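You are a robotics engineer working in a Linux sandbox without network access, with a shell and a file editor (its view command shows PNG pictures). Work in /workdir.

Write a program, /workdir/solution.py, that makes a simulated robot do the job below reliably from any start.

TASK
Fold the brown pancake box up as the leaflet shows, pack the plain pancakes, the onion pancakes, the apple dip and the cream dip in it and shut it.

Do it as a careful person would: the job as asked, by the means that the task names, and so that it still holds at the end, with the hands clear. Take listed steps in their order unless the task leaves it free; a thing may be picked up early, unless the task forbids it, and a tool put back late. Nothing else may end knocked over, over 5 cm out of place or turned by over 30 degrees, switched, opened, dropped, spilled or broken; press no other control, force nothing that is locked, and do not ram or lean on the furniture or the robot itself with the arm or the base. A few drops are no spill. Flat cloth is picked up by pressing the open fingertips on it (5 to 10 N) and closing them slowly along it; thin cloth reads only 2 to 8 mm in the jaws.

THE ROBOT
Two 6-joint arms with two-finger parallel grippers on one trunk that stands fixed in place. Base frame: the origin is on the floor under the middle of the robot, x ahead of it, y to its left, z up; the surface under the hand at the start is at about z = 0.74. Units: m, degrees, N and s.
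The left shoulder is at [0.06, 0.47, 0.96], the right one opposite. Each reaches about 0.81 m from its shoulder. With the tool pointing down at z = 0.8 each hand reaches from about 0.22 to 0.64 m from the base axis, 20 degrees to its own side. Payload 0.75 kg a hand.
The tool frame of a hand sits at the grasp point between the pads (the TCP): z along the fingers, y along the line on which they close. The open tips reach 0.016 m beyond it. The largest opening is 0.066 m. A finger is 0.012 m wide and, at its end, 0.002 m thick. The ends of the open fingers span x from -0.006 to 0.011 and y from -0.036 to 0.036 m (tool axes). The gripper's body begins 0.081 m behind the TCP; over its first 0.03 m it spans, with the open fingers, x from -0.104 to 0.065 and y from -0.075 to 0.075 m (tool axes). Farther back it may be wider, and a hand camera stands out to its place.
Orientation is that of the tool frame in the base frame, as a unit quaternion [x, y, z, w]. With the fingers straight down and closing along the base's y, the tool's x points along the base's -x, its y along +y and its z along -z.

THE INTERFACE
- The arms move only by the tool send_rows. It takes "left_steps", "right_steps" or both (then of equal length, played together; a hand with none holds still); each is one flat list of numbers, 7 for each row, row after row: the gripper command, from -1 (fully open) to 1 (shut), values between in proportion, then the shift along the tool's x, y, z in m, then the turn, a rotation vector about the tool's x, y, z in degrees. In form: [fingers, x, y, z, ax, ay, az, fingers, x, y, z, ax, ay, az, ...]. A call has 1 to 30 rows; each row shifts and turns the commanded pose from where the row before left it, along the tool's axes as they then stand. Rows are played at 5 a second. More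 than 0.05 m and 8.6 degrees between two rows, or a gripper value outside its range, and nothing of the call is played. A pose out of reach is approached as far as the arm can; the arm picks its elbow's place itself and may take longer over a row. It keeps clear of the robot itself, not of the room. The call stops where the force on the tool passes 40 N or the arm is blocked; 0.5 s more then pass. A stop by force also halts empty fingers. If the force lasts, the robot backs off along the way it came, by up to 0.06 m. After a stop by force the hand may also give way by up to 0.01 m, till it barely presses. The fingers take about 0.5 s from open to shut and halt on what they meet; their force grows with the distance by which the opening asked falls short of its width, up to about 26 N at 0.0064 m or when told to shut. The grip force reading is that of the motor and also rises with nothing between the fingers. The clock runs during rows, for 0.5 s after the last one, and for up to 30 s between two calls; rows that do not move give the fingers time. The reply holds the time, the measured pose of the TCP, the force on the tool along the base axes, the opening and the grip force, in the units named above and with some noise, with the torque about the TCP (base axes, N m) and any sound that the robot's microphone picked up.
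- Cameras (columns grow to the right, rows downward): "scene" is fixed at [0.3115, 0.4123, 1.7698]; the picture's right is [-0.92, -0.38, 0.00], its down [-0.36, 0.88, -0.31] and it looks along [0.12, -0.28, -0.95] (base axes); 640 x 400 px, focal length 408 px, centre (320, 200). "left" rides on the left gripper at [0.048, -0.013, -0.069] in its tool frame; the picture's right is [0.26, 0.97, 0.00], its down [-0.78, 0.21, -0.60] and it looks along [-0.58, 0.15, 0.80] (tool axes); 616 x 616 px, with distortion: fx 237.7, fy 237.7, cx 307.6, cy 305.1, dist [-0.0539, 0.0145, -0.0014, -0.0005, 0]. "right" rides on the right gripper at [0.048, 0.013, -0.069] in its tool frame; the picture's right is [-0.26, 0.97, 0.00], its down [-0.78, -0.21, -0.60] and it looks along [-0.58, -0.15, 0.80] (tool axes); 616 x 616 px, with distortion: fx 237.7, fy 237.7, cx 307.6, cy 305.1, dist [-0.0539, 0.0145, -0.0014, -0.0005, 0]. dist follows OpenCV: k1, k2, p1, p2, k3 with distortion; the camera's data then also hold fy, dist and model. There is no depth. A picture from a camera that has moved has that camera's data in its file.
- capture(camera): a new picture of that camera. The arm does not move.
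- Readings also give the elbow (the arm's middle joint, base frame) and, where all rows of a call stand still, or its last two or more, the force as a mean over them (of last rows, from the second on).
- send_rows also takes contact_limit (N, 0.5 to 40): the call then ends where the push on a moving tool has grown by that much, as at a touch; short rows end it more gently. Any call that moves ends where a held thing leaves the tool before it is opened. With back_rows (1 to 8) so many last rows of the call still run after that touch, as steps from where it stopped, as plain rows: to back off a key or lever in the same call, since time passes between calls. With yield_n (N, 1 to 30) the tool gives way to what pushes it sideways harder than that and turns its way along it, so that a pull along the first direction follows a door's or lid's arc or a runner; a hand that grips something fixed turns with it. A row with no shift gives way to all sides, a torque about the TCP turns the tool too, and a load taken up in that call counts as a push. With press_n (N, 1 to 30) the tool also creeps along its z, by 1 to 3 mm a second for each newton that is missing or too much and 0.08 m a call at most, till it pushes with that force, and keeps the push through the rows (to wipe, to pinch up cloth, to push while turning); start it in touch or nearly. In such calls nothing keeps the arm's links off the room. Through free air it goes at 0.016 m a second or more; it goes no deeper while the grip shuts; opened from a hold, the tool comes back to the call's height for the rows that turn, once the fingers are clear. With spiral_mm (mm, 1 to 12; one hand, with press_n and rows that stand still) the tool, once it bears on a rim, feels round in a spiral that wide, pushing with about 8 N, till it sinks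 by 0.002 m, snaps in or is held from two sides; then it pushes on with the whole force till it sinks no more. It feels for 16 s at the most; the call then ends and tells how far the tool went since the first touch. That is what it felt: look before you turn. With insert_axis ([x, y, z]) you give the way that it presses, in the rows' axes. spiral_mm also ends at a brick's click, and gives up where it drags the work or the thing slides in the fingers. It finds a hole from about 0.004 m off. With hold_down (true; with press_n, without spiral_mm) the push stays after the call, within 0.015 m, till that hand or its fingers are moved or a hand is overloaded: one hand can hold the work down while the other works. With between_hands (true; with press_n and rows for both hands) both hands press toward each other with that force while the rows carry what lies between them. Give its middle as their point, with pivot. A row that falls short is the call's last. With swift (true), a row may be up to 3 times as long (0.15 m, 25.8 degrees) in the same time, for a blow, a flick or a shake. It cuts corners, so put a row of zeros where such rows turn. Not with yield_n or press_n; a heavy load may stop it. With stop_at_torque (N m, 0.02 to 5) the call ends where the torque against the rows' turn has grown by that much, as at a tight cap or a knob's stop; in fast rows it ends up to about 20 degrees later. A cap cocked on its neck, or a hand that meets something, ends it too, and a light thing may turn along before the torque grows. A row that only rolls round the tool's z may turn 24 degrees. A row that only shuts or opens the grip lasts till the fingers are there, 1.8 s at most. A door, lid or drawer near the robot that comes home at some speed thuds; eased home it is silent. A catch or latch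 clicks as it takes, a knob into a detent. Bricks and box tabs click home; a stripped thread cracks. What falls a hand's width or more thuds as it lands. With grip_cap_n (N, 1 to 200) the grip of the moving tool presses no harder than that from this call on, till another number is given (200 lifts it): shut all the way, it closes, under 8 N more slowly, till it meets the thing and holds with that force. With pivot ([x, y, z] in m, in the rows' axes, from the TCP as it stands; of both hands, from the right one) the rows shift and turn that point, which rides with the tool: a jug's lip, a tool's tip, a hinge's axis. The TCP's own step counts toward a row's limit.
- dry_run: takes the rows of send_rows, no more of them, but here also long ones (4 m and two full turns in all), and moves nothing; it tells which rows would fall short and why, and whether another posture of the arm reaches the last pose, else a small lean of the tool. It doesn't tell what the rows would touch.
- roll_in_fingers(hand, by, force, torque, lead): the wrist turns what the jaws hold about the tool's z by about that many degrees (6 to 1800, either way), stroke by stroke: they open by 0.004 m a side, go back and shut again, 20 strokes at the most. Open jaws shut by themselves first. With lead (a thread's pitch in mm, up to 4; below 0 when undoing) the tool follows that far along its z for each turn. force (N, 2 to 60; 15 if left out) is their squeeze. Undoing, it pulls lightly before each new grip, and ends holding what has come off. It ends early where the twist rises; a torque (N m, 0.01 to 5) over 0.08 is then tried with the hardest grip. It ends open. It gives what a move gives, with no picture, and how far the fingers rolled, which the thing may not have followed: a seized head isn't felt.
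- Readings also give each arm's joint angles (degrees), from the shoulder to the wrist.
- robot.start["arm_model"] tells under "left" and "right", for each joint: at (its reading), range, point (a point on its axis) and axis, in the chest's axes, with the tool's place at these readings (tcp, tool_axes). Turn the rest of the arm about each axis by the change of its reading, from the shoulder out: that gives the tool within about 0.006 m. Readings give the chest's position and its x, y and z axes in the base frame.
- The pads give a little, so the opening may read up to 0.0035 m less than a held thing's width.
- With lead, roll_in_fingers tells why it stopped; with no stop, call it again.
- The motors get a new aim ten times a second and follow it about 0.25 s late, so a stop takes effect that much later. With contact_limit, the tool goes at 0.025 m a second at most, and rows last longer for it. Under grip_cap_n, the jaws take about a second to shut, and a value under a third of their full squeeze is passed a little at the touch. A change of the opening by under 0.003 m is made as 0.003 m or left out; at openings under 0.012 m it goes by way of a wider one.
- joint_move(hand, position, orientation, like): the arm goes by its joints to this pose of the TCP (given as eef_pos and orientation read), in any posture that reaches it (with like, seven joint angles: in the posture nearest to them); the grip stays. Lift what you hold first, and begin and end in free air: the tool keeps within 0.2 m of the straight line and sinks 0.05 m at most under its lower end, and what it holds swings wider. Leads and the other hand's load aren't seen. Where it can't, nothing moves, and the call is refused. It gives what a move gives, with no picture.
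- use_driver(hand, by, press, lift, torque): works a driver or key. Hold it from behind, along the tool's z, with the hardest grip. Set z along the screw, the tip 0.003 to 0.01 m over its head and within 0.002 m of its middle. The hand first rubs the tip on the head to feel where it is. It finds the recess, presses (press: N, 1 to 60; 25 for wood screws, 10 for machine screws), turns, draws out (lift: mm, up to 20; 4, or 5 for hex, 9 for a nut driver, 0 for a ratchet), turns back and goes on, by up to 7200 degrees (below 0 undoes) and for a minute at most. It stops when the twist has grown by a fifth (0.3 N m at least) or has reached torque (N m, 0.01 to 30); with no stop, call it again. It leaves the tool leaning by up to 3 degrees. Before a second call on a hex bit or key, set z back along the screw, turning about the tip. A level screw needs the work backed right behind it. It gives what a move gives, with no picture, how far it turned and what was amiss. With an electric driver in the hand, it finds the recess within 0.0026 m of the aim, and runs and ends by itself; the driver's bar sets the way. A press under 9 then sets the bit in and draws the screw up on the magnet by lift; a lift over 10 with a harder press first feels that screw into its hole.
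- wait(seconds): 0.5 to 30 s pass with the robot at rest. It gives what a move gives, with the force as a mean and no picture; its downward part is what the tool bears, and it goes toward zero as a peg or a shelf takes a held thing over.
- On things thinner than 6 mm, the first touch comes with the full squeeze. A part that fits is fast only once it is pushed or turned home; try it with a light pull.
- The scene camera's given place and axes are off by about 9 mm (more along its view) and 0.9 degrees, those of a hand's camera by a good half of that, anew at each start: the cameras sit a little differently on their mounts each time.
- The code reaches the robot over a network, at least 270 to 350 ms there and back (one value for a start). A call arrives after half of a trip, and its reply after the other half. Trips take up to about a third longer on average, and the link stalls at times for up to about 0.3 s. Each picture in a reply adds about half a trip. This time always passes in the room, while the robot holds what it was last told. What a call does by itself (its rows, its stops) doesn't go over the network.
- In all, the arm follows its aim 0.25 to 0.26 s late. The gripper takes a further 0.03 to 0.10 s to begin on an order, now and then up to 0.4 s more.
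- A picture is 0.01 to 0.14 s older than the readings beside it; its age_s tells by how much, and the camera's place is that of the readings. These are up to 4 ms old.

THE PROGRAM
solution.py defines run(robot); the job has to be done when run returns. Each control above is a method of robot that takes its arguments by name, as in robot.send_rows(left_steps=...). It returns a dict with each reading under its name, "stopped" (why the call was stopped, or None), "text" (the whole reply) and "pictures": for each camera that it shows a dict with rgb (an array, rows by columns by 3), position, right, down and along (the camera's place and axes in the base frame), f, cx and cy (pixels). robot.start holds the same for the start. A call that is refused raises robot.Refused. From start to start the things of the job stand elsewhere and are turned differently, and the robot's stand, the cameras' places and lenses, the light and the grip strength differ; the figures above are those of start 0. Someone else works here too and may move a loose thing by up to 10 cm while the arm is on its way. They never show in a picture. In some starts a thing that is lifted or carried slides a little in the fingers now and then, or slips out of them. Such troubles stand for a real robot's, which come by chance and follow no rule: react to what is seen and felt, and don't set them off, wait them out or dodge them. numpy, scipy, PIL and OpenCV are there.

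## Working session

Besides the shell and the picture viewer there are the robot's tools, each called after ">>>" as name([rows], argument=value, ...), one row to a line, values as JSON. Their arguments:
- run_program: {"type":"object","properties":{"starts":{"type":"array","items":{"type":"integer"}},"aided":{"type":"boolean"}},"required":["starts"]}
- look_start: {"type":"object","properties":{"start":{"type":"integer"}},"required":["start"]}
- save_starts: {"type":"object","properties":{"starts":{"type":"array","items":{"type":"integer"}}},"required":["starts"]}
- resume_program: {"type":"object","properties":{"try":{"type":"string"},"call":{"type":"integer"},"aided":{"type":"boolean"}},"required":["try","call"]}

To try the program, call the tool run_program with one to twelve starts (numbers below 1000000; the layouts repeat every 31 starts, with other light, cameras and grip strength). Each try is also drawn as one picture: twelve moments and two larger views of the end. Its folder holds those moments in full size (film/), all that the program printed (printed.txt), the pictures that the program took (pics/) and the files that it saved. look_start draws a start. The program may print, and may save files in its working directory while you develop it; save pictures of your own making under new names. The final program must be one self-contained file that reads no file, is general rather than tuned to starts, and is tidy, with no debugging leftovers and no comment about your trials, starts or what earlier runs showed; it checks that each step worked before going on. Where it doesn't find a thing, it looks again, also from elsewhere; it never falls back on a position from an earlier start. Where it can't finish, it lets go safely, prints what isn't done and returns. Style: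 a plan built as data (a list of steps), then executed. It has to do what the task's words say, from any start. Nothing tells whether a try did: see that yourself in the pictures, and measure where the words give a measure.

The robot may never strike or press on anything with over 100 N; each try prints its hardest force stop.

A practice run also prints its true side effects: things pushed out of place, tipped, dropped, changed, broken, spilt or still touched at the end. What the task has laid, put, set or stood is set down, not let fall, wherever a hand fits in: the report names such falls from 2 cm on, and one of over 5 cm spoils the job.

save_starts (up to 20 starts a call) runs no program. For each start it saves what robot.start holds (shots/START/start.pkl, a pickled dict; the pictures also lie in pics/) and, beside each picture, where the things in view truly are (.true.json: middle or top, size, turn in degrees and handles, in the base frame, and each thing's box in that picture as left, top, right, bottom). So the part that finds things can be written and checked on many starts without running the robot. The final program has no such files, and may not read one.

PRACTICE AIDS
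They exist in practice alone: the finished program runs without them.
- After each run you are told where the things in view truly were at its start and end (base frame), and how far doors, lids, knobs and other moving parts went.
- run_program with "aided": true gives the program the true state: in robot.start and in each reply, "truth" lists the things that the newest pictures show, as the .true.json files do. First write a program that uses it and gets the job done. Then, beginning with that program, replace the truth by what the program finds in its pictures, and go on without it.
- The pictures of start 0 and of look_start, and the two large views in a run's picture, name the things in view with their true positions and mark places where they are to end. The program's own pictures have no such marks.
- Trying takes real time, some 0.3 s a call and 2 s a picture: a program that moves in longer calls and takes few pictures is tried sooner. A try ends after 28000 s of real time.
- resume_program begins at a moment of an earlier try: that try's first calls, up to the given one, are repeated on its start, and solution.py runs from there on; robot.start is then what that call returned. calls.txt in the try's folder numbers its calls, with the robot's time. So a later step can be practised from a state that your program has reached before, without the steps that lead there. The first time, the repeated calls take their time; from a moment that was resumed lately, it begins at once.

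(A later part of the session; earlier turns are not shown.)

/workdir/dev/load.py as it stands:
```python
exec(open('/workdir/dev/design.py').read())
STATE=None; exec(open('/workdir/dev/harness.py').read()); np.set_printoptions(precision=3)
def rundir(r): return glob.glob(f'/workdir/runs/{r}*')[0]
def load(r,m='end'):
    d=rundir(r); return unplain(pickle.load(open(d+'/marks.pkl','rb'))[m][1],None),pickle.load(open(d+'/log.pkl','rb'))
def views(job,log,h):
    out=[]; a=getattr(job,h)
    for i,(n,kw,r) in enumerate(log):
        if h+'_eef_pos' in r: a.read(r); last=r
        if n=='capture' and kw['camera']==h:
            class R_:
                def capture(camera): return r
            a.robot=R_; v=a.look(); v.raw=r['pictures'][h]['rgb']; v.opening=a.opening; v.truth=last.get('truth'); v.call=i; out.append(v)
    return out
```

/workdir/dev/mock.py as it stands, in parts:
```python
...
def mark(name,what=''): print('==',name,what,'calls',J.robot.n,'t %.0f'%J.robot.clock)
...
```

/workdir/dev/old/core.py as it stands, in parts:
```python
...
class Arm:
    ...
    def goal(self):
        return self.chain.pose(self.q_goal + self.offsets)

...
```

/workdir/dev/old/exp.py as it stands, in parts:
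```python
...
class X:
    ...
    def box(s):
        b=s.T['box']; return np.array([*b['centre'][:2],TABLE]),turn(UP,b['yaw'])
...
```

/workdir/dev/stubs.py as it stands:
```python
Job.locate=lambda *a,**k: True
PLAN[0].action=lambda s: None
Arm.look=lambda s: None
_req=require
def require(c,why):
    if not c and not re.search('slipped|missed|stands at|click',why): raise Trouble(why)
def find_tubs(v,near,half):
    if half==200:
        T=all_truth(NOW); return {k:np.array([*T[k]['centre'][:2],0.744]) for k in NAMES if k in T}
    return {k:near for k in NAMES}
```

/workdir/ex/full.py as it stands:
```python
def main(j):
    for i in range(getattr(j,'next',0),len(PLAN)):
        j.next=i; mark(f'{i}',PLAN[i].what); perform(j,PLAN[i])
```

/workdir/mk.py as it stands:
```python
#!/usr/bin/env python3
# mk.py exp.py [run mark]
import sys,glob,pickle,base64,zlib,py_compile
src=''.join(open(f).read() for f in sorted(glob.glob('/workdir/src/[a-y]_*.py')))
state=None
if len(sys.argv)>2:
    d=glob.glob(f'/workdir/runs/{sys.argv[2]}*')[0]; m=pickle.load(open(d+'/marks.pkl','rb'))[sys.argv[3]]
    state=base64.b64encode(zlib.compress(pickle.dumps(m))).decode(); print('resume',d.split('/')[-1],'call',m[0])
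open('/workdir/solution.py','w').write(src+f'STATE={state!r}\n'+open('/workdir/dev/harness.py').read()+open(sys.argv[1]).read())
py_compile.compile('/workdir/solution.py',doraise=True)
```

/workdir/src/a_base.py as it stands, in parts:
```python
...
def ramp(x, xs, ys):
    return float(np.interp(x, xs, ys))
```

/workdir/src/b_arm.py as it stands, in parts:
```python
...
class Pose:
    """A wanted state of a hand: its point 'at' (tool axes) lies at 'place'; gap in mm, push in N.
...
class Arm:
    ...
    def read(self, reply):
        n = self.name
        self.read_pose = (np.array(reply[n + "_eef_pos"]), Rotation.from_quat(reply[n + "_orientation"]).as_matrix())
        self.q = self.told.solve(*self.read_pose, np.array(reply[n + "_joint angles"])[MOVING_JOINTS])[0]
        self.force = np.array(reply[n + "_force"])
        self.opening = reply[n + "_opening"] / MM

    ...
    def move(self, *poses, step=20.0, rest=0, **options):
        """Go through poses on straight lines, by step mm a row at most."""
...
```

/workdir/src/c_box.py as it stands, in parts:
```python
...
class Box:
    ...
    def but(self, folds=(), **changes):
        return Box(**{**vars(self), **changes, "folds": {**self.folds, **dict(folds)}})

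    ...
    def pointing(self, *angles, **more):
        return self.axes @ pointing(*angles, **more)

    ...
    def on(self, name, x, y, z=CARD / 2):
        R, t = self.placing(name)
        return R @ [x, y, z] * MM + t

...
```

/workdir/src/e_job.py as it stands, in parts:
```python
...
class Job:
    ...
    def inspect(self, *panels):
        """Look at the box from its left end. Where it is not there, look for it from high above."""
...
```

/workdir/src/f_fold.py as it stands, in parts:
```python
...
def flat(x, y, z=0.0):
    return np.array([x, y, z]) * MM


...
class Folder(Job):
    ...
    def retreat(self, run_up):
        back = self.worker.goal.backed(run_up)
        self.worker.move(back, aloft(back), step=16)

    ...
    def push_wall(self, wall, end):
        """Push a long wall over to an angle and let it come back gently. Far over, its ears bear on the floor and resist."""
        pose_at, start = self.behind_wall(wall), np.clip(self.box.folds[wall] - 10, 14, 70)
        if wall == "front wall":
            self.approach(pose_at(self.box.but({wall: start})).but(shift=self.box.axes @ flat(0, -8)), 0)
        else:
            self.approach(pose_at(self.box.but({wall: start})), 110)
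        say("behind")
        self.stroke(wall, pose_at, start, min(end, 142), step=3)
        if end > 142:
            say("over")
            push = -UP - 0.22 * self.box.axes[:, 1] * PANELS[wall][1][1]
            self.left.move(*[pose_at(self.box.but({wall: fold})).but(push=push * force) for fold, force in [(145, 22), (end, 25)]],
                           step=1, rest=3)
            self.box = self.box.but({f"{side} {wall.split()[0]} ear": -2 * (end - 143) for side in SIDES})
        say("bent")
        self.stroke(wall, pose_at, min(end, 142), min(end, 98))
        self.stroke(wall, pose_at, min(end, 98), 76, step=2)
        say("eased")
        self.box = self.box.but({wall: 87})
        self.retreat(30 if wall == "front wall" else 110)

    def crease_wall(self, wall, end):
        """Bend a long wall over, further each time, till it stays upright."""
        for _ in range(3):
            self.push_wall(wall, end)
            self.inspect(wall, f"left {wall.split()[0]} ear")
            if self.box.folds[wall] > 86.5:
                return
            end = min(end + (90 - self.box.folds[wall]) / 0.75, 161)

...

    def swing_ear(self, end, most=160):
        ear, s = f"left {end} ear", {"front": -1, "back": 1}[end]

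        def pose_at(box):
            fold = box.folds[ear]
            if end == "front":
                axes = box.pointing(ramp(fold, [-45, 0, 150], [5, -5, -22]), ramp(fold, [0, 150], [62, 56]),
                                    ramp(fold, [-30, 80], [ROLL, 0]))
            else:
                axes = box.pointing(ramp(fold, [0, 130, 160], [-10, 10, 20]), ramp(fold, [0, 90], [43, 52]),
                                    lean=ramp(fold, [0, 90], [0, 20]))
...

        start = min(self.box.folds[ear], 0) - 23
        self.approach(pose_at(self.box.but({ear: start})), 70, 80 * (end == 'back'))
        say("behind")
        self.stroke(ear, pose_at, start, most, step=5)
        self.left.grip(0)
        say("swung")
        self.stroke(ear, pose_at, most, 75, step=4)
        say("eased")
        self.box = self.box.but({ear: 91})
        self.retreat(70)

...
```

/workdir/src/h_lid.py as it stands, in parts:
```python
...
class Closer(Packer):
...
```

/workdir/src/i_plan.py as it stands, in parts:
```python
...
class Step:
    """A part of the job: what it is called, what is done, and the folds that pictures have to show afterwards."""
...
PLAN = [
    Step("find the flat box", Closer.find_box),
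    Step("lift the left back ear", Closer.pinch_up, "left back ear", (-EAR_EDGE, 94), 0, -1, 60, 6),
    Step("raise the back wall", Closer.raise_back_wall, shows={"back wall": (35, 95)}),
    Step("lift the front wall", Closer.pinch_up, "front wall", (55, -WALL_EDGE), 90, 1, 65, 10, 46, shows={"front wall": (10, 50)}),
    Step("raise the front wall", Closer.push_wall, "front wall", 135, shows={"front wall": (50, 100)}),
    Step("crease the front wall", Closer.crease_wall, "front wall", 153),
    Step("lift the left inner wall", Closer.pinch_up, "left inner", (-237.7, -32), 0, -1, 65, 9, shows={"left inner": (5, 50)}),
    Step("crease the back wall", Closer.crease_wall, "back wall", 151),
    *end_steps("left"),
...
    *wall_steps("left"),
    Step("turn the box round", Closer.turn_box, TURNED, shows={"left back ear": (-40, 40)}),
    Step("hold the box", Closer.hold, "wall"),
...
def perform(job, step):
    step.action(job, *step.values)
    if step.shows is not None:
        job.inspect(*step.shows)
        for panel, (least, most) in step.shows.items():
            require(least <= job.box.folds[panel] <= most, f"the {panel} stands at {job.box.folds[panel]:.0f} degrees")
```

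```bash
cd /workdir && sed -i 's/\[ROLL, 0\]/[80, 0]/' src/f_fold.py && python3 - <<'E'
p='src/i_plan.py'; s=open(p).read()
s=s.replace('''shows={"left back ear": (-40, 40)}''','''shows={"left back ear": (-60, 30), "left front ear": (-60, 30)}''')
open(p,'w').write(s)
E
cat > ex/r.py <<'E'
def main(j):
    import os
    j.box=j.box.but({n:-40 for n in ('right back ear','right front ear')})
    for i in range(9,int(os.environ.get('N',27))): mark(f'{i}',PLAN[i].what); perform(j,PLAN[i])
E
LIM=30 python3 dev/mock.py ex/r.py 058_start2 9 | sed -n '/== 17/,$p' | sed -E 's/(left|right|front|back|table|lid|tuck|floor|arm)[a-z ]*:([6-9]|[12][0-9]|30)\([^)]*\) ?//g' | grep -E '\(|==|LIMIT|MOCK|TROUBLE|Q5' | cut -c1-250
```

```text
== 17 turn the box round calls 52 t 141
  ! l turn_box:324/carry_box:308 lid:4(d405@4/5) left wing:4(d405@4/5) 
  ! l turn_box:324/carry_box:309 lid:4(d405@0/3) left wing:4(d405@0/3)
  ! l turn_box:324/carry_box:311 lid:4(d405@0/1) left wing:4(d405@0/1)
  ! l turn_box:324/carry_box:312 lid:4(d405@37/45) left wing:4(d405@38/45)
  ! l turn_box:324/carry_box:314 lid:4(d405@1/3) left wing:4(d405@1/3)
  ! l turn_box:324/carry_box:315 lid:4(d405@0/3) left wing:4(d405@0/3)
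== 18 hold the box calls 70 t 192
  ! r perform:66/hold:134 LIMIT 8 [47. 62. 50. 60. 48. 92.]
  ! r perform:66/hold:135 LIMIT 7 [47. 63. 50. 60. 48. 91.]
== 19 lift the right inner wall calls 73 t 200
== 20 swing in the right back ear calls 83 t 226
  ! l swing_ear:217/approach:50 shoulder:6(wrist@9/15) guard:16(cam@9/15) left back ear:0(finger@14/15) 
  ! l swing_ear:219/stroke:147 left back ear:3(finger@5/46) guard:26(cam@0/46) shoulder:24(wrist@2/46) 
== 21 swing in the right front ear calls 90 t 253
  ! l swing_ear:217/approach:50 left front ear:0(finger@8/9) 
  ! l swing_ear:219/stroke:147 front wall:4(finger@45/46) left front ear:1(finger@0/46) left back ear:1(finger@40/46) 
  ! l perform:66/swing_ear:220 front wall:4(finger@0/3) left front ear:2(finger@0/3) 
  ! l swing_ear:222/stroke:147 front wall:4(finger@0/23) left front ear:2(finger@0/23) left back ear:1(finger@6/23) 
== 22 square the right back ear calls 99 t 284
== 23 square the right front ear calls 105 t 296
== 24 raise the right outer wall calls 111 t 305
  ! l perform:66/raise_side:256 left front ear:5(finger@7/10) 
  ! l perform:66/raise_side:259 left front ear:5(finger@0/19) 
== 25 roll the right inner wall down calls 118 t 330
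  ! l perform:66/roll_side:281 left front ear:1(finger@8/12) 
== 26 press the right tabs home calls 128 t 353
== end  calls 133 t 366
```

```bash
cd /workdir && python3 - <<'E'
p='src/f_fold.py'; s=open(p).read()
s=s.replace('''            return Pose(box.on(ear, ramp(fold, [-45, 0], [-138, -150]), s * 85, -ramp(fold, [0, 50], [12, 4])), axes, 0)
''','''            spot = ramp(fold, [-45, 0], [-138, -150]), s * ramp(fold, [-45, -10], [104, 85])
            return Pose(box.on(ear, *spot, -ramp(fold, [0, 50], [12, 4])), axes, 0)
''')
s=s.replace("start = min(self.box.folds[ear], 0) - 23","start = min(self.box.folds[ear], 0) - 20")
s=s.replace("axes = box.pointing(ramp(fold, [0, 130, 160], [-10, 10, 20]), ramp(fold, [0, 90], [43, 52]),","axes = box.pointing(ramp(fold, [-50, -20, 0, 130, 160], [-2, -10, -10, 10, 20]), ramp(fold, [0, 90], [43, 52]),")
open(p,'w').write(s)
E
N=22 LIM=30 python3 dev/mock.py ex/r.py 058_start2 9 | sed -E 's/(left|right|front|back|table|lid|tuck|floor|arm)[a-z ]*:([6-9]|[12][0-9]|30)\([^)]*\) ?//g' | grep -E '\(|==|LIMIT|MOCK|TROUBLE|Q5' | cut -c1-250; grep -n "guard\|shoulder" dev/geom.py
```

```text
== 9 swing in the left front ear calls 0 t 0
  ! l swing_ear:220/stroke:147 left wing:3(cam@32/43) left back ear:5(finger@36/43) 
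  ! l swing_ear:223/stroke:147 left back ear:5(finger@7/23) left wing:3(cam@12/23) 
== 10 square the left back ear calls 9 t 30
  ! l perform:66/square_ear:233 left wing:2(cam@4/6) 
  ! l perform:66/square_ear:234 left wing:2(cam@0/4)
  ! l perform:66/square_ear:237 left wing:2(cam@0/3)
  ! l perform:66/square_ear:238 left wing:4(cam@0/5) 
== 11 square the left front ear calls 16 t 48
  ! l perform:66/square_ear:239  LIMIT 5 [   4.   -2.  133.   -1.   47. -170.]
== 12 stand the back wall upright calls 22 t 57
== 13 stand the front wall upright calls 22 t 57
  ! l inspect:83/view:77 tuck:0(d405@9/27) 
== 14 raise the left outer wall calls 30 t 79
  ! l perform:66/raise_side:257 left front ear:4(finger@7/10) 
  ! l perform:66/raise_side:260 left front ear:5(finger@0/19) 
== 15 roll the left inner wall down calls 37 t 104
  ! l perform:66/roll_side:273 left wing:1(d405@14/17) lid:0(d405@13/17) tuck:0(d405@9/17) 
  ! l perform:66/roll_side:275 lid:0(d405@0/4) tuck:0(d405@0/4) 
  ! l perform:66/roll_side:277 lid:0(d405@0/4) tuck:1(d405@3/4) left wing:5(d405@3/4)
  ! l perform:66/roll_side:279 lid:0(d405@0/3) tuck:1(d405@0/3) left wing:5(d405@0/3)
  ! l perform:66/roll_side:281 lid:0(d405@0/3) tuck:1(d405@0/3) left wing:5(d405@0/3)
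  ! l perform:66/roll_side:282 lid:0(d405@0/12) tuck:1(d405@0/12) left front ear:1(finger@8/12) left wing:0(d405@1/12)
  ! l perform:66/roll_side:284 lid:0(d405@0/3) tuck:1(d405@0/3) left wing:0(d405@0/3)
  ! l roll_side:285/retreat:54 lid:0(d405@0/7) tuck:1(d405@6/7) left wing:0(d405@0/7)
== 16 press the left tabs home calls 47 t 127
  ! l perform:66/press_side:292 tuck:0(d405@1/13) 
  ! l perform:66/press_side:293 lid:0(rail@1/5) tuck:0(rail@0/5) left wing:0(rail@2/5)
  ! l perform:66/press_side:295 lid:0(rail@0/11) left wing:0(rail@0/11)
  ! l perform:66/press_side:297 lid:0(rail@0/11) tuck:0(rail@8/11) left wing:0(rail@0/11)
  ! l perform:66/press_side:298 tuck:1(rail@0/7) 
== 17 turn the box round calls 52 t 140
  ! l turn_box:325/carry_box:309 lid:4(d405@4/5) left wing:4(d405@4/5) 
  ! l turn_box:325/carry_box:310 lid:4(d405@0/3) left wing:4(d405@0/3)
  ! l turn_box:325/carry_box:312 lid:4(d405@0/1) left wing:4(d405@0/1)
  ! l turn_box:325/carry_box:313 lid:4(d405@37/45) left wing:4(d405@38/45)
  ! l turn_box:325/carry_box:315 lid:4(d405@1/3) left wing:4(d405@1/3)
  ! l turn_box:325/carry_box:316 lid:4(d405@0/3) left wing:4(d405@0/3)
== 18 hold the box calls 70 t 192
  ! r perform:66/hold:134 LIMIT 8 [47. 62. 50. 60. 48. 92.]
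  ! r perform:66/hold:135 LIMIT 7 [47. 63. 50. 60. 48. 91.]
== 19 lift the right inner wall calls 73 t 200
== 20 swing in the right back ear calls 83 t 226
  ! l swing_ear:218/approach:50 guard:29(cam@10/14) 
  ! l swing_ear:220/stroke:147 shoulder:29(wrist@8/45) 
== 21 swing in the right front ear calls 90 t 253
  ! l swing_ear:220/stroke:147 left front ear:2(finger@44/45) left back ear:1(finger@39/45) front wall:4(finger@44/45) 
  ! l perform:66/swing_ear:221 front wall:4(finger@0/3) left front ear:2(finger@0/3) 
  ! l swing_ear:223/stroke:147 front wall:4(finger@0/23) left front ear:2(finger@0/23) left back ear:1(finger@6/23) 
== end  calls 99 t 283
36:    g=np.maximum(W[:,0]-0.177,W[:,2]-0.85); i=g.argmin(); out['guard']=(g[i]/MM,tag[i])
38:    out['shoulder']=((np.linalg.norm(chain.links(q)[2][4,:2]-chain.points[0,:2])-0.16)/MM,'wrist')
```

```bash
cd /workdir && python3 - <<'E'
p='src/f_fold.py'; s=open(p).read()
old=s[s.index("    def crease_wall("):s.index("    def swing_ear(")]
new='''    def crease_wall(self, wall):
        """Bend a long wall over, further each time, till it stays upright."""
        end = 156
        for _ in range(3):
            self.push_wall(wall, end)
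            self.inspect(wall, f"left {wall.split()[0]} ear")
            if self.box.folds[wall] > 87:
                return
            end = min(end + (91 - self.box.folds[wall]) / 0.8, 163)

    def stand_walls(self):
        """Push the long walls upright again where they lean out, or their ears would stand too high."""
        ends = {"back wall": 90, "front wall": 94}
        for _ in range(3):
            leaning = [wall for wall in ends if self.box.folds[wall] < 86.5]
            for wall in leaning:
                self.push_wall(wall, ends[wall])
                ends[wall] += 3
            if leaning:
                self.inspect(*ends)

'''
s=s.replace(old,new)
s=s.replace('''        self.retreat(30 if wall == "front wall" else 110)
''','''        self.retreat(30 if wall == "front wall" else 110)
        if wall == "front wall":
            self.left.move(self.left.goal.but(shift=self.box.axes @ flat(-150, 0)), step=30)
''')
open(p,'w').write(s)
p='src/i_plan.py'; s=open(p).read()
s=s.replace('Closer.crease_wall, "front wall", 153)','Closer.crease_wall, "front wall")').replace('Closer.crease_wall, "back wall", 151)','Closer.crease_wall, "back wall")')
s=s.replace('''    Step("stand the back wall upright", Closer.stand_wall, "back wall", 90),
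    Step("stand the front wall upright", Closer.stand_wall, "front wall", 93),
''','''    Step("stand the long walls upright", Closer.stand_walls),
''')
open(p,'w').write(s)
E
cat > ex/r.py <<'E'
def main(j):
    j.box=j.box.but({'back wall':84,'front wall':84})
    for i in range(12,16): mark(f'{i}',PLAN[i].what); perform(j,PLAN[i])
E
LIM=25 python3 dev/mock.py ex/r.py 058_start2 9 | sed -E 's/(left|right|front|back|table|floor|arm)[a-z ]*:([6-9]|[12][0-9]|30)\([^)]*\) ?//g' | grep -E '\(|==|LIMIT|MOCK|TROUBLE|Q5' | cut -c1-250;  ./mk.py ex/full.py 058_start2 9
```

```text
== 12 stand the long walls upright calls 0 t 0
  ! l push_wall:168/approach:49 left wing:0(tip@7/38) tuck:0(rail@16/38) lid:1(finger@13/38)
== 13 raise the left outer wall calls 16 t 42
== 14 roll the left inner wall down calls 23 t 68
  ! l perform:65/roll_side:279 lid:11(d405@16/17) tuck:15(d405@8/17) 
  ! l perform:65/roll_side:281 lid:10(d405@3/4) tuck:19(d405@0/4) 
  ! l perform:65/roll_side:283 lid:10(d405@0/4) tuck:20(d405@3/4) 
  ! l perform:65/roll_side:285 lid:10(d405@0/3) tuck:20(d405@0/3) 
  ! l perform:65/roll_side:287 lid:10(d405@0/3) tuck:20(d405@0/3) 
  ! l perform:65/roll_side:288 lid:10(d405@0/12) tuck:20(d405@0/12) 
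  ! l perform:65/roll_side:290 lid:11(d405@0/3) tuck:22(d405@0/3) 
  ! l roll_side:291/retreat:54 lid:14(d405@0/7) tuck:21(d405@2/7) 
== 15 press the left tabs home calls 33 t 91
  ! l perform:65/press_side:298 tuck:15(d405@3/13) lid:22(rail@12/13)
  ! l perform:65/press_side:299 lid:16(rail@4/5) tuck:18(rail@2/5) 
  ! l perform:65/press_side:301 lid:16(rail@2/11) tuck:19(rail@0/11) 
  ! l perform:65/press_side:303 lid:16(rail@0/11) tuck:18(rail@6/11) 
  ! l perform:65/press_side:304 tuck:24(rail@0/7)
== end  calls 38 t 104
resume 058_start2 call 157
```

```bash
cd /workdir && sed -i 's/ends = {"back wall": 90, "front wall": 94}/ends = {"front wall": 94, "back wall": 90}/' src/f_fold.py && cat > ex/r.py <<'E'
def main(j):
    j.box=j.box.but({'back wall':84,'front wall':84})
    j.inspect()
    for i in range(12,13): mark(f'{i}',PLAN[i].what); perform(j,PLAN[i])
E
LIM=35 python3 dev/mock.py ex/r.py 058_start2 9 | cut -c1-250
```

```text
== 12 stand the long walls upright calls 2 t 5
  ! l push_wall:168/approach:49 left wing:23(d405@10/27) lid:27(d405@12/27) tuck:24(d405@12/27)
  ! l push_wall:172/stroke:147 front wall:31(finger@0/9)
  ! l push_wall:180/stroke:147 front wall:32(finger@0/1)
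  ! l push_wall:181/stroke:147 front wall:31(finger@9/10)
  ! l push_wall:170/approach:49 lid:29(d405@10/38) tuck:13(d405@10/38) left wing:32(tip@24/38)
  ! l push_wall:170/approach:50 left wing:34(finger@9/10)
  ! l push_wall:172/stroke:147 left wing:21(finger@0/8)
  ! l push_wall:180/stroke:147 left wing:23(finger@0/1)
  ! l push_wall:181/stroke:147 left wing:22(finger@7/8)
  ! l inspect:83/view:77 left wing:30(tip@11/15)
== end  calls 18 t 49
```

```bash
cd /workdir && ./mk.py ex/full.py 058_start2 9
```

```text
resume 058_start2 call 157
```

>>> resume_program(try="058_start2", call=157, aided=true)

```text
start 2: the program ran to its end; ended at 1402 s after 387 calls; force stops 0; side effects: none; picture: runs/059_start2/film.png
truly, at the start (base frame, m): brown pancake box middle [0.328, 0.255, 0.741], turned -89.0 degrees; plain pancakes middle [0.412, -0.047, 0.757], turned -22.0 degrees; brown pancake box inside top [0.332, 0.255, 0.743], turned -89.0 degrees; onion pancakes middle [0.453, -0.167, 0.757], turned -22.0 degrees; apple dip middle [0.488, -0.077, 0.757], turned -22.0 degrees; cream dip middle [0.377, -0.136, 0.757], turned -22.0 degrees; brown pancake box back wall middle [0.429, 0.256, 0.741], turned to -0.0 degrees (shut 90.0, open 0.0); brown pancake box lid middle [0.527, 0.257, 0.741], turned to 0.0 degrees (shut 90.0, open 0.0); brown pancake box left back ear middle [0.426, 0.387, 0.741], turned to 0.0 degrees (shut 90.0, open 0.0); brown pancake box right inner wall middle [0.33, 0.051, 0.741], turned to 0.0 degrees (shut 90.0, open 0.0); brown pancake box left lid wing middle [0.528, 0.373, 0.741], turned to 0.0 degrees (shut 90.0, open 0.0); brown pancake box right back ear middle [0.429, 0.125, 0.741], turned to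 0.0 degrees (shut 90.0, open 0.0); brown pancake box left outer wall middle [0.326, 0.39, 0.741], turned to 0.0 degrees (shut 90.0, open 0.0); brown pancake box right wall top middle [0.33, 0.085, 0.741], turned to 0.0 degrees (shut 90.0, open 0.0); brown pancake box right lid wing middle [0.531, 0.142, 0.741], turned to 0.0 degrees (shut 90.0, open 0.0); small red tray middle [0.433, -0.107, 0.746], turned -22.0 degrees
truly, at the end (base frame, m): brown pancake box middle [0.393, 0.222, 0.742], turned -95.0 degrees; cream dip middle [0.361, 0.188, 0.757], turned -67.0 degrees; brown pancake box right lid wing middle [0.384, 0.111, 0.827], turned to -38.5 degrees (shut 90.0, open 0.0); brown pancake box left wall top middle [0.401, 0.321, 0.804], turned to 94.2 degrees (shut 90.0, open 0.0); brown pancake box right wall top middle [0.384, 0.122, 0.804], turned to 94.9 degrees (shut 90.0, open 0.0); brown pancake box left lid wing middle [0.397, 0.314, 0.789], turned to 88.8 degrees (shut 90.0, open 0.0); brown pancake box left outer wall middle [0.402, 0.325, 0.773], turned to 89.6 degrees (shut 90.0, open 0.0); brown pancake box left inner wall middle [0.401, 0.318, 0.773], turned to 85.1 degrees (shut 90.0, open 0.0); brown pancake box right outer wall middle [0.384, 0.118, 0.773], turned to 89.6 degrees (shut 90.0, open 0.0); brown pancake box lid middle [0.394, 0.221, 0.812], turned to 82.6 degrees (shut 90.0, open 0.0); brown pancake box tuck flap middle [0.327, 0.227, 0.792], turned to 96.0 degrees (shut 90.0, open 0.0); brown pancake box front wall middle [0.324, 0.227, 0.773], turned to 89.5 degrees (shut 90.0, open 0.0); brown pancake box back wall middle [0.461, 0.216, 0.773], turned to 90.8 degrees (shut 90.0, open 0.0); small red tray middle [0.433, -0.107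, 0.746], turned -21.0 degrees
truly, parts that move: brown pancake box back wall turns from 90 (shut) to 0 (open) degrees: -0 at the start, -0 to 157.9 on the way, 90.8 at the end; brown pancake box lid turns from 90 (shut) to 0 (open) degrees: 0 at the start, -6.6 to 89.2 on the way, 82.6 at the end; brown pancake box left back ear turns from 90 (shut) to 0 (open) degrees: 0 at the start, -59.4 to 151.2 on the way, 89.6 at the end; brown pancake box right inner wall turns from 90 (shut) to 0 (open) degrees: 0 at the start, 0 to 112.7 on the way, 84.4 at the end; brown pancake box left lid wing turns from 90 (shut) to 0 (open) degrees: 0 at the start, 0 to 165.7 on the way, 88.8 at the end; brown pancake box right back ear turns from 90 (shut) to 0 (open) degrees: 0 at the start, -32.9 to 163.5 on the way, 89.6 at the end; brown pancake box left outer wall turns from 90 (shut) to 0 (open) degrees: 0 at the start, -0.7 to 90.5 on the way, 89.6 at the end; brown pancake box right wall top turns from 90 (shut) to 0 (open) degrees: 0 at the start, -0.3 to 95.3 on the way, 94.9 at the end
wt=95 tf=64
#524 lowered l(-19,-6,148) e(0.8,6.0,9.4) F(5,13,6) op0.0 | d(-0,-8,-0) bw~91 fw=90 llw=88 l=42 rbe=90 rfe=90 riw=84 rlw=-35 row=90 rwt=95 tf=64
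#525 far l(-20,-29,112) e(0.4,2.2,2.6) F(1,4,7) op0.0 | d(-0,-8,-0) bw~91 fw=90 llw=88 l=64 rbe=90 rfe=90 riw=84 rlw=-50 row=90 rwt=95 tf=64
#526 eased l(-20,14,161) e(0.4,-0.6,0.7) F(-6,-9,-2) op0.0 | d(-0,-8,-0) bw~91 fw=90 llw=88 l=56 rbe=90 rfe=90 riw=84 rlw=-41 row=90 rwt=95 tf=64
== 45 shut the lid #527 t=1368 d(-0,-8,-0) bw=91 fw=90 l=56 rbe=90 rfe=90 riw=84 rlw=-41 row=90 rwt=95 tf=64
#529 astride l(-19,-3,133) e(1.1,0.2,0.8) F(7,12,-2) op54.5 | d(-0,-8,-0) bw~91 fw~89 llw=88 lwt=94 l=56 rbe=90 rfe=90 riw=84 rlw=-41 row=90 rwt=95 tf=64
#530 astride l(-18,-9,129) e(1.6,-1.4,2.0) F(5,5,2) op49.0 | d(-0,-8,-0) bw~91 fw=90 llw=88 l=59 rbe=90 rfe=90 riw=84 rlw=-45 row=90 rwt=95 tf=83
#531 astride l(-18,-16,122) e(2.0,-3.9,0.6) F(5,3,2) op44.3 | d(-0,-8,-0) bw~88 fw=90 llw=88 l=68 rbe=90 rfe=90 riw=84 rlw=-50 row=90 rwt=95 tf=98
#532 astride l(-18,-22,110) e(2.4,-2.9,-0.0) F(2,-3,8) op44.1 | d(-0,-8,-0) bw~88 fw=90 llw=89 l=75 rbe=90 rfe=90 riw=84 rlw=-57 row=90 rwt=95 tf=99
#533 astride l(-17,-26,102) e(3.2,-2.3,1.2) F(-2,-6,4) op41.2 | d(-0,-8,-0) bw~88 fw=90 llw=89 l=75 rbe=90 rfe=90 riw=84 rlw=-56 row=90 rwt=95 tf=99
#534 astride l(-18,-28,91) e(1.8,-0.9,0.4) F(-3,-5,3) op41.4 | d(-0,-8,-0) bw~89 fw=90 llw=89 l=77 rbe=90 rfe=90 riw=84 rlw=-60 row=90 rwt=95 tf=98
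#535 freed l(-21,-26,85) e(-0.8,2.3,1.3) F(-4,-3,4) op65.9 | d(-0,-8,-0) bw~91 fw=90 llw=89 l=78 rbe=90 rfe=90 riw=84 rlw=-62 row=90 rwt=95 tf=98
#536 down l(-21,-29,67) e(-1.3,1.0,-1.2) F(0,0,7) op65.7 | d(-0,-8,-0) bw~91 fw=90 lfe=90 l=89 rbe=90 rfe=90 riw=84 rlw=-69 row=90 rwt=95 tf=91
#537 pushed l(-21,-29,66) e(-1.3,0.8,-2.3) F(-1,-1,11) op65.9 | d(-0,-8,-0) bw~91 fw=90 lfe=90 l=89 rbe=90 rfe=90 riw=84 rlw=-69 row=90 rwt=95 tf=90
#538 off l(-20,-35,118) e(0.3,-0.1,-0.3) F(-0,0,-7) op65.5 | d(-0,-8,-0) bw~91 fw=90 lwt=94 l=89 rbe=90 rfe=90 riw=84 rlw=-69 row=90 rwt=95 tf=91
== 46 let go #538 t=1389 d(-0,-8,-0) bw~91 fw=90 lwt=94 l=89 rbe=90 rfe=90 riw=84 rlw=-69 row=90 rwt=95 tf=91
  fit [-2.2 15.1 -1.2] [0.1 0.2 0.1] 345 clash 0.00 lid 84+-0
#544 looked l(-184,-20,120) e(1.0,0.7,0.2) F(-1,3,3) op65.5 | d(-1,-4,-0) fw~89 lfe=90 liw=85 llw=89 low=90 lwt=94 rfe=90 riw=84 rlw=-38 row=90 rwt=95
TROUBLE the lid stands at 84 degrees
== end  #544 t=1402 d(-1,-4,-0) fw~89 lfe=90 liw=85 llw=89 low=90 lwt=94 rfe=90 riw=84 rlw=-38 row=90 rwt=95
```

```bash
cd /workdir; cut -c1-190 runs/059*/printed.txt | head -70
```

```text
== 9 swing in the left front ear #157 t=454 d(-2,-6,0) bw~84 fw~82 lbe=84 lfe=-26 liw=22 rbe=-33 rfe=-26
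#159 behind l(-118,-111,33) e(-1.3,-2.1,0.4) F(-1,1,4) op0.0 | d(-2,-6,0) bw~84 fw=82 lbe=84 lfe=-26 liw=22 rbe=-33 rfe=-26
#162 swung l(-57,-49,19) e(-2.4,0.1,-1.1) F(-2,10,-6) op0.0 | d(-2,-6,0) bw=84 fw=83 lbe=84 lfe=162 rbe=-33 rfe=-26
#163 eased l(-120,-26,21) e(-2.1,-1.4,-1.9) F(-1,9,-8) op0.0 | d(-2,-6,0) bw~84 fw=82 lbe=84 lfe=90 liw=22 rbe=-33 rfe=-26
  fit [0.5 0.3 0.1] [0.3 0.2 0.1] 228 clash 0.00 front wall 84+-0 back wall 84+-0
#168 looked l(-201,-22,120) e(-1.5,-1.6,0.0) F(4,-8,2) op65.9 | d(-1,-6,0) bw~84 fw~83 lbe=84 lfe=90 liw=22 rbe=-33 rfe=-26
== 10 square the left back ear #168 t=485 d(-1,-6,0) bw~84 fw~83 lbe=84 lfe=90 liw=22 rbe=-33 rfe=-26
#172 nipped l(-100,17,28) e(0.1,-1.8,-2.2) F(-1,-6,3) op1.7 | d(-1,-6,0) fw~83 bw=84 lbe=90 lfe=90 liw=22 rfe=-26
== 11 square the left front ear #175 t=506 d(-1,-6,0) bw~84 fw~83 lbe=84 lfe=90 liw=22 rbe=-33 rfe=-26
#178 nipped l(-102,-22,30) e(-1.5,-2.2,-0.1) F(2,-3,4) op1.9 | d(-1,-6,0) bw~84 fw=82 lbe=84 lfe=88 liw=22 rbe=-33 rfe=-26
== 12 stand the long walls upright #181 t=517 d(-1,-6,0) bw~84 fw~83 lbe=84 lfe=88 liw=22 rbe=-33 rfe=-26
#183 behind l(54,-102,59) e(-1.1,-2.0,0.2) F(-3,-3,3) op43.9 | d(-1,-6,0) bw=84 fw=82 lfe=88 rbe=-33 rfe=-26
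#184 bent l(53,-70,49) e(-2.4,-3.3,-1.7) F(0,0,-2) op43.9 | d(-1,-6,0) bw=84 fw=89 lbe=84 lfe=88 rbe=-33 rfe=-26
#186 eased l(55,-83,60) e(-0.3,2.0,-1.2) F(8,7,-5) op43.9 | d(-1,-6,0) bw=84 fw=89 lfe=88 rbe=-33 rfe=-26
#191 behind l(-136,127,130) e(-1.1,-1.0,-1.9) F(-4,17,-6) op0.0 | d(-1,-6,0) bw~84 fw~89 lbe=84 liw=22 rbe=-33 rfe=-26
#192 bent l(-136,80,143) e(-0.8,0.5,-1.3) F(-3,14,-5) op0.0 | d(-1,-6,0) bw~89 fw~89 lbe=84 liw=22 rbe=-33 rfe=-26
#194 eased l(-137,110,135) e(-2.0,-3.3,-2.2) F(3,-13,2) op0.0 | d(-1,-6,0) bw~89 fw~89 lbe=84 liw=22 rbe=-33 rfe=-26
  fit [-0.3 -0.4  0. ] [0.3 0.1 0.1] 211 clash 0.02 front wall 90+-0 back wall 89+-0
#199 looked l(-199,-22,120) e(1.5,-2.6,-0.4) F(4,-8,2) op65.9 | d(-2,-6,0) bw~89 fw~89 lbe=84 lfe=88 liw=22 rbe=-33 rfe=-26
== 13 raise the left outer wall #199 t=559 d(-2,-6,0) bw~89 fw~89 lbe=84 lfe=88 liw=22 rbe=-33 rfe=-26
#203 raised l(-102,-21,107) e(-6.3,-1.0,-0.2) F(-3,2,6) op0.0 | d(0,-6,0) tilt9 bw~88 fw~90 lbe=89 lfe=89 liw=23 low=83 lwt=2 rbe=-33 rfe=-26 row=6 rwt=2
#204 over l(-66,-21,78) e(-3.3,-0.5,1.3) F(-2,-5,8) op0.0 | d(-2,-5,0) bw~88 fw=89 lbe=92 lfe=93 liw=66 low=90 lwt=15 rfe=-26
#205 ironed l(-62,-21,73) e(-2.3,-0.6,1.1) F(1,-2,29) op0.0 | d(-2,-5,0) bw~88 fw=89 lbe=90 lfe=90 liw=33 low=89 lwt=82 rfe=-26
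#206 off l(-121,-23,98) e(-0.9,-3.2,-1.7) F(3,-1,-9) op0.0 | d(-2,-5,0) bw~88 fw~89 lbe=86 lfe=90 liw=33 low=50 lwt=42 rbe=-33 rfe=-26
== 14 roll the left inner wall down #206 t=587 d(-2,-5,0) bw~88 fw~89 lbe=86 lfe=90 liw=33 low=50 lwt=42 rbe=-33 rfe=-26
#209 rolled l(-66,-22,30) e(0.3,-2.4,0.7) F(-4,-6,4) op45.2 | d(-2,-5,0) bw=87 fw=89 lbe=89 lfe=89 liw=60 low=88 lwt=82 rfe=-26
#210 low l(-76,-23,20) e(0.7,-2.5,0.8) F(-2,-5,3) op41.4 | d(-2,-5,0) bw=87 fw=89 lbe=90 lfe=90 liw=64 low=89 lwt=93 rfe=-26
#211 STOP stopped in row 4 (left hand): the held thing left the tool; the commanded pose is now the measured one
#213 closed l(-92,-21,24) e(3.3,-1.0,-0.6) F(-2,-8,4) op20.7 | d(-1,-4,-1) bw~87 fw=89 lbe=90 lfe=90 liw=106 low=90 lwt=69 rbe=-33 rfe=-26
#214 squeezed l(-94,-20,25) e(0.8,0.2,-0.2) F(-3,-6,6) op16.0 | d(-2,-3,-1) bw~87 fw=89 lbe=90 lfe=90 liw=111 low=90 lwt=69 rfe=-26
#216 STOP stopped in row 5 (left hand): the held thing left the tool; the commanded pose is now the measured one
#218 seated l(-101,-18,17) e(-1.3,1.5,0.3) F(-1,2,6) op9.5 | d(-2,-3,-1) bw~87 fw=89 lbe=90 lfe=90 liw=103 low=90 lwt=78 rbe=-33 rfe=-26
#220 off l(-101,-32,114) e(-1.5,-1.2,-0.9) F(-1,-0,-7) op40.5 | d(-2,-3,-1) bw~87 fw~89 lbe=90 lfe=90 liw=102 low=90 lwt=77 rbe=-33 rfe=-26
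== 15 press the left tabs home #220 t=618 d(-2,-3,-1) bw~87 fw~89 lbe=90 lfe=90 liw=102 low=90 lwt=77 rbe=-33 rfe=-26
#224 NOTE heard: click, click
#224 pressed l(-97,-15,66) e(0.9,0.4,1.9) F(1,2,37) op44.5 | d(-2,-3,-1) bw~88 fw=89 lbe=90 lfe=90 liw=90 low=90 lwt=90 rfe=-26
== 16 turn the box round #226 t=632 d(-2,-3,-1) bw~88 fw~89 lfe=90 liw=90 low=90 lwt=90 rbe=-33 rfe=-26
  fit [ 3.5  2.3 -1.5] [0.2 0.1 0.1] 151 clash 0.03
#234 looked l(-197,-31,121) e(-0.0,-2.6,0.6) F(4,-8,1) op65.9 | d(-0,-7,1) bw=88 fw=89 lbe=90 lfe=90 liw=90 low=90 lwt=90
#237 gripped l(-100,-20,35) e(-0.1,-0.1,-1.1) F(-0,-2,3) op8.4 | d(-1,-5,1) bw=88 fw=89 lbe=90 lfe=90 liw=91 low=90 lwt=90 rfe=-26
#240 carried l(-101,-18,43) e(-1.4,2.3,1.1) F(13,12,1) op8.4 | d(0,-11,0) tilt1 bw=88 fw=89 lbe=90 lfe=90 liw=91 low=90 lwt=90
#243 down l(-98,-28,94) e(1.8,2.1,-1.5) F(-1,-0,-6) op30.4 | d(-0,-10,0) bw=88 fw=89 lbe=90 lfe=90 liw=91 low=90 lwt=89
  fit [-3.3 -0.8  0.5] [0.2 0.2 0.1] 233 clash 0.00 left back ear -33+-0 left front ear -26+-0
#249 looked l(-201,-25,120) e(-1.2,0.2,-0.2) F(1,-2,3) op65.9 | d(-1,-7,-0) bw=88 fw=89 rbe=-33 rfe=-26
== 17 hold the box #249 t=688 d(-1,-7,-0) bw=88 fw=89 rbe=-33 rfe=-26
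#252 hold r(86,-10,60) e(-0.3,1.0,-2.8) F(8,10,24) op0.0 | d(-1,-7,-0) bw=88 fw=89 lbe=90 lfe=90 liw=86 low=90 lwt=95
== 18 lift the right inner wall #252 t=698 d(-1,-7,-0) bw=88 fw=89 lbe=90 lfe=90 liw=86 low=90 lwt=95
  fit [ 0.4 -0.3 -0.1] [0.5 0.2 0.2] 44 clash 0.00
#257 pinched l(-240,-31,-0) e(-2.2,1.3,-0.1) F(-4,3,20) op65.5 | d(-4,-7,-0) bw~88 fw=89 lbe=90 lfe=90 liw=86 low=90 lwt=95 rfe=-26
#258 raised l(-217,-31,52) e(-3.3,1.1,0.9) F(-7,6,19) op60.4 | d(-4,-7,-0) bw~88 fw=89 lbe=90 lfe=90 liw=86 low=90 lwt=95 rfe=-26 riw=51
#259 eased l(-236,-31,30) e(-4.1,1.2,1.0) F(-0,-4,11) op60.4 | d(-4,-7,-0) bw~88 fw=89 lbe=90 lfe=90 liw=86 low=90 lwt=95 rfe=-26 riw=27
#261 off l(-224,-32,106) e(-0.4,0.2,-1.4) F(0,-0,-7) op65.9 | d(-4,-7,-0) bw~88 fw=89 lbe=90 lfe=90 liw=86 low=90 lwt=95 rfe=-26 riw=23
  fit [-0.5  2.9  0.1] [0.2 0.2 0.1] 218 clash 0.00 left inner 23+-1
#265 looked l(-197,-21,121) e(0.1,-0.6,0.7) F(0,-1,4) op65.9 | d(-1,-7,-0) bw=88 fw=89 lbe=90 lfe=90 liw=86 low=90 lwt=95 riw=23
== 19 swing in the right back ear #265 t=731 d(-1,-7,-0) bw=88 fw=89 lbe=90 lfe=90 liw=86 low=90 lwt=95 riw=23
#267 behind l(-114,111,37) e(-1.9,3.3,0.9) F(-3,5,5) op0.0 | d(1,-4,-0) bw~88 fw=89 lbe=90 lfe=90 liw=86 low=90 lwt=94 rbe=-29
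#270 swung l(-56,46,17) e(-0.9,-0.6,-0.6) F(-4,7,4) op0.0 | d(1,-4,-0) bw=89 fw=89 lbe=90 lfe=90 liw=86 low=90 lwt=94 rbe=164
#271 eased l(-117,22,18) e(1.5,-0.0,0.3) F(2,-8,-7) op0.0 | d(1,-4,-0) bw~89 fw~89 lbe=90 lfe=90 liw=86 low=90 lwt=94 rbe=91 rfe=-26 riw=23
== 20 swing in the right front ear #272 t=759 d(1,-4,-0) bw~89 fw=89 lbe=90 lfe=90 liw=86 low=90 lwt=94 rbe=91 riw=23
#274 behind l(-117,-106,37) e(-0.3,0.4,1.1) F(-3,8,4) op0.0 | d(1,-4,-0) bw=89 fw=89 lbe=90 lfe=90 liw=86 low=90 lwt=94 rfe=-26
#277 swung l(-55,-45,17) e(0.2,2.0,-0.2) F(-4,7,4) op0.0 | d(1,-4,-0) bw~89 fw=89 lbe=90 lfe=90 liw=86 low=90 lwt=94 rbe=91 rfe=157
#278 eased l(-117,-20,19) e(1.1,1.8,0.9) F(-1,3,-4) op0.0 | d(1,-4,-0) bw~89 fw~89 lbe=90 lfe=90 liw=86 low=90 lwt=94 rbe=91 rfe=86 riw=23
  fit [ 3.1 -2.2 -0.3] [0.2 0.2 0.1] 212 clash 0.00
#283 looked l(-203,-16,120) e(-0.7,0.6,0.3) F(0,-2,3) op65.9 | d(-1,-7,-0) bw=89 fw=89 lbe=90 lfe=90 liw=86 low=90 lwt=94 riw=23
== 21 square the right back ear #283 t=790 d(-1,-7,-0) bw=89 fw=89 lbe=90 lfe=90 liw=86 low=90 lwt=94 riw=23
#286 nipped l(-99,20,30) e(1.0,1.3,-0.1) F(-3,2,4) op1.7 | d(-1,-7,-0) bw~90 fw~89 lbe=90 lfe=90 liw=86 low=90 lwt=94 rbe=91 rfe=86
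== 22 square the right front ear #289 t=805 d(-1,-7,-0) bw~90 fw=89 lbe=90 lfe=90 liw=86 low=90 lwt=94 rfe=86 riw=23
#292 nipped l(-99,-19,30) e(1.1,0.7,0.4) F(2,-3,6) op1.7 | d(-1,-7,-0) bw~90 fw~89 lbe=90 lfe=90 liw=86 low=90 lwt=94 rbe=91 rfe=91 riw=23
== 23 raise the right outer wall #295 t=816 d(-1,-7,-0) bw=90 fw=89 lbe=90 lfe=90 liw=86 low=90 lwt=94 rfe=86 riw=23
#299 raised l(-97,-20,107) e(-1.0,0.0,-0.1) F(-3,7,5) op0.0 | d(-1,-7,-0) bw~90 fw~89 lbe=90 lfe=90 liw=86 low=90 lwt=94 rfe=88 riw=44 row=73 rwt=10
```

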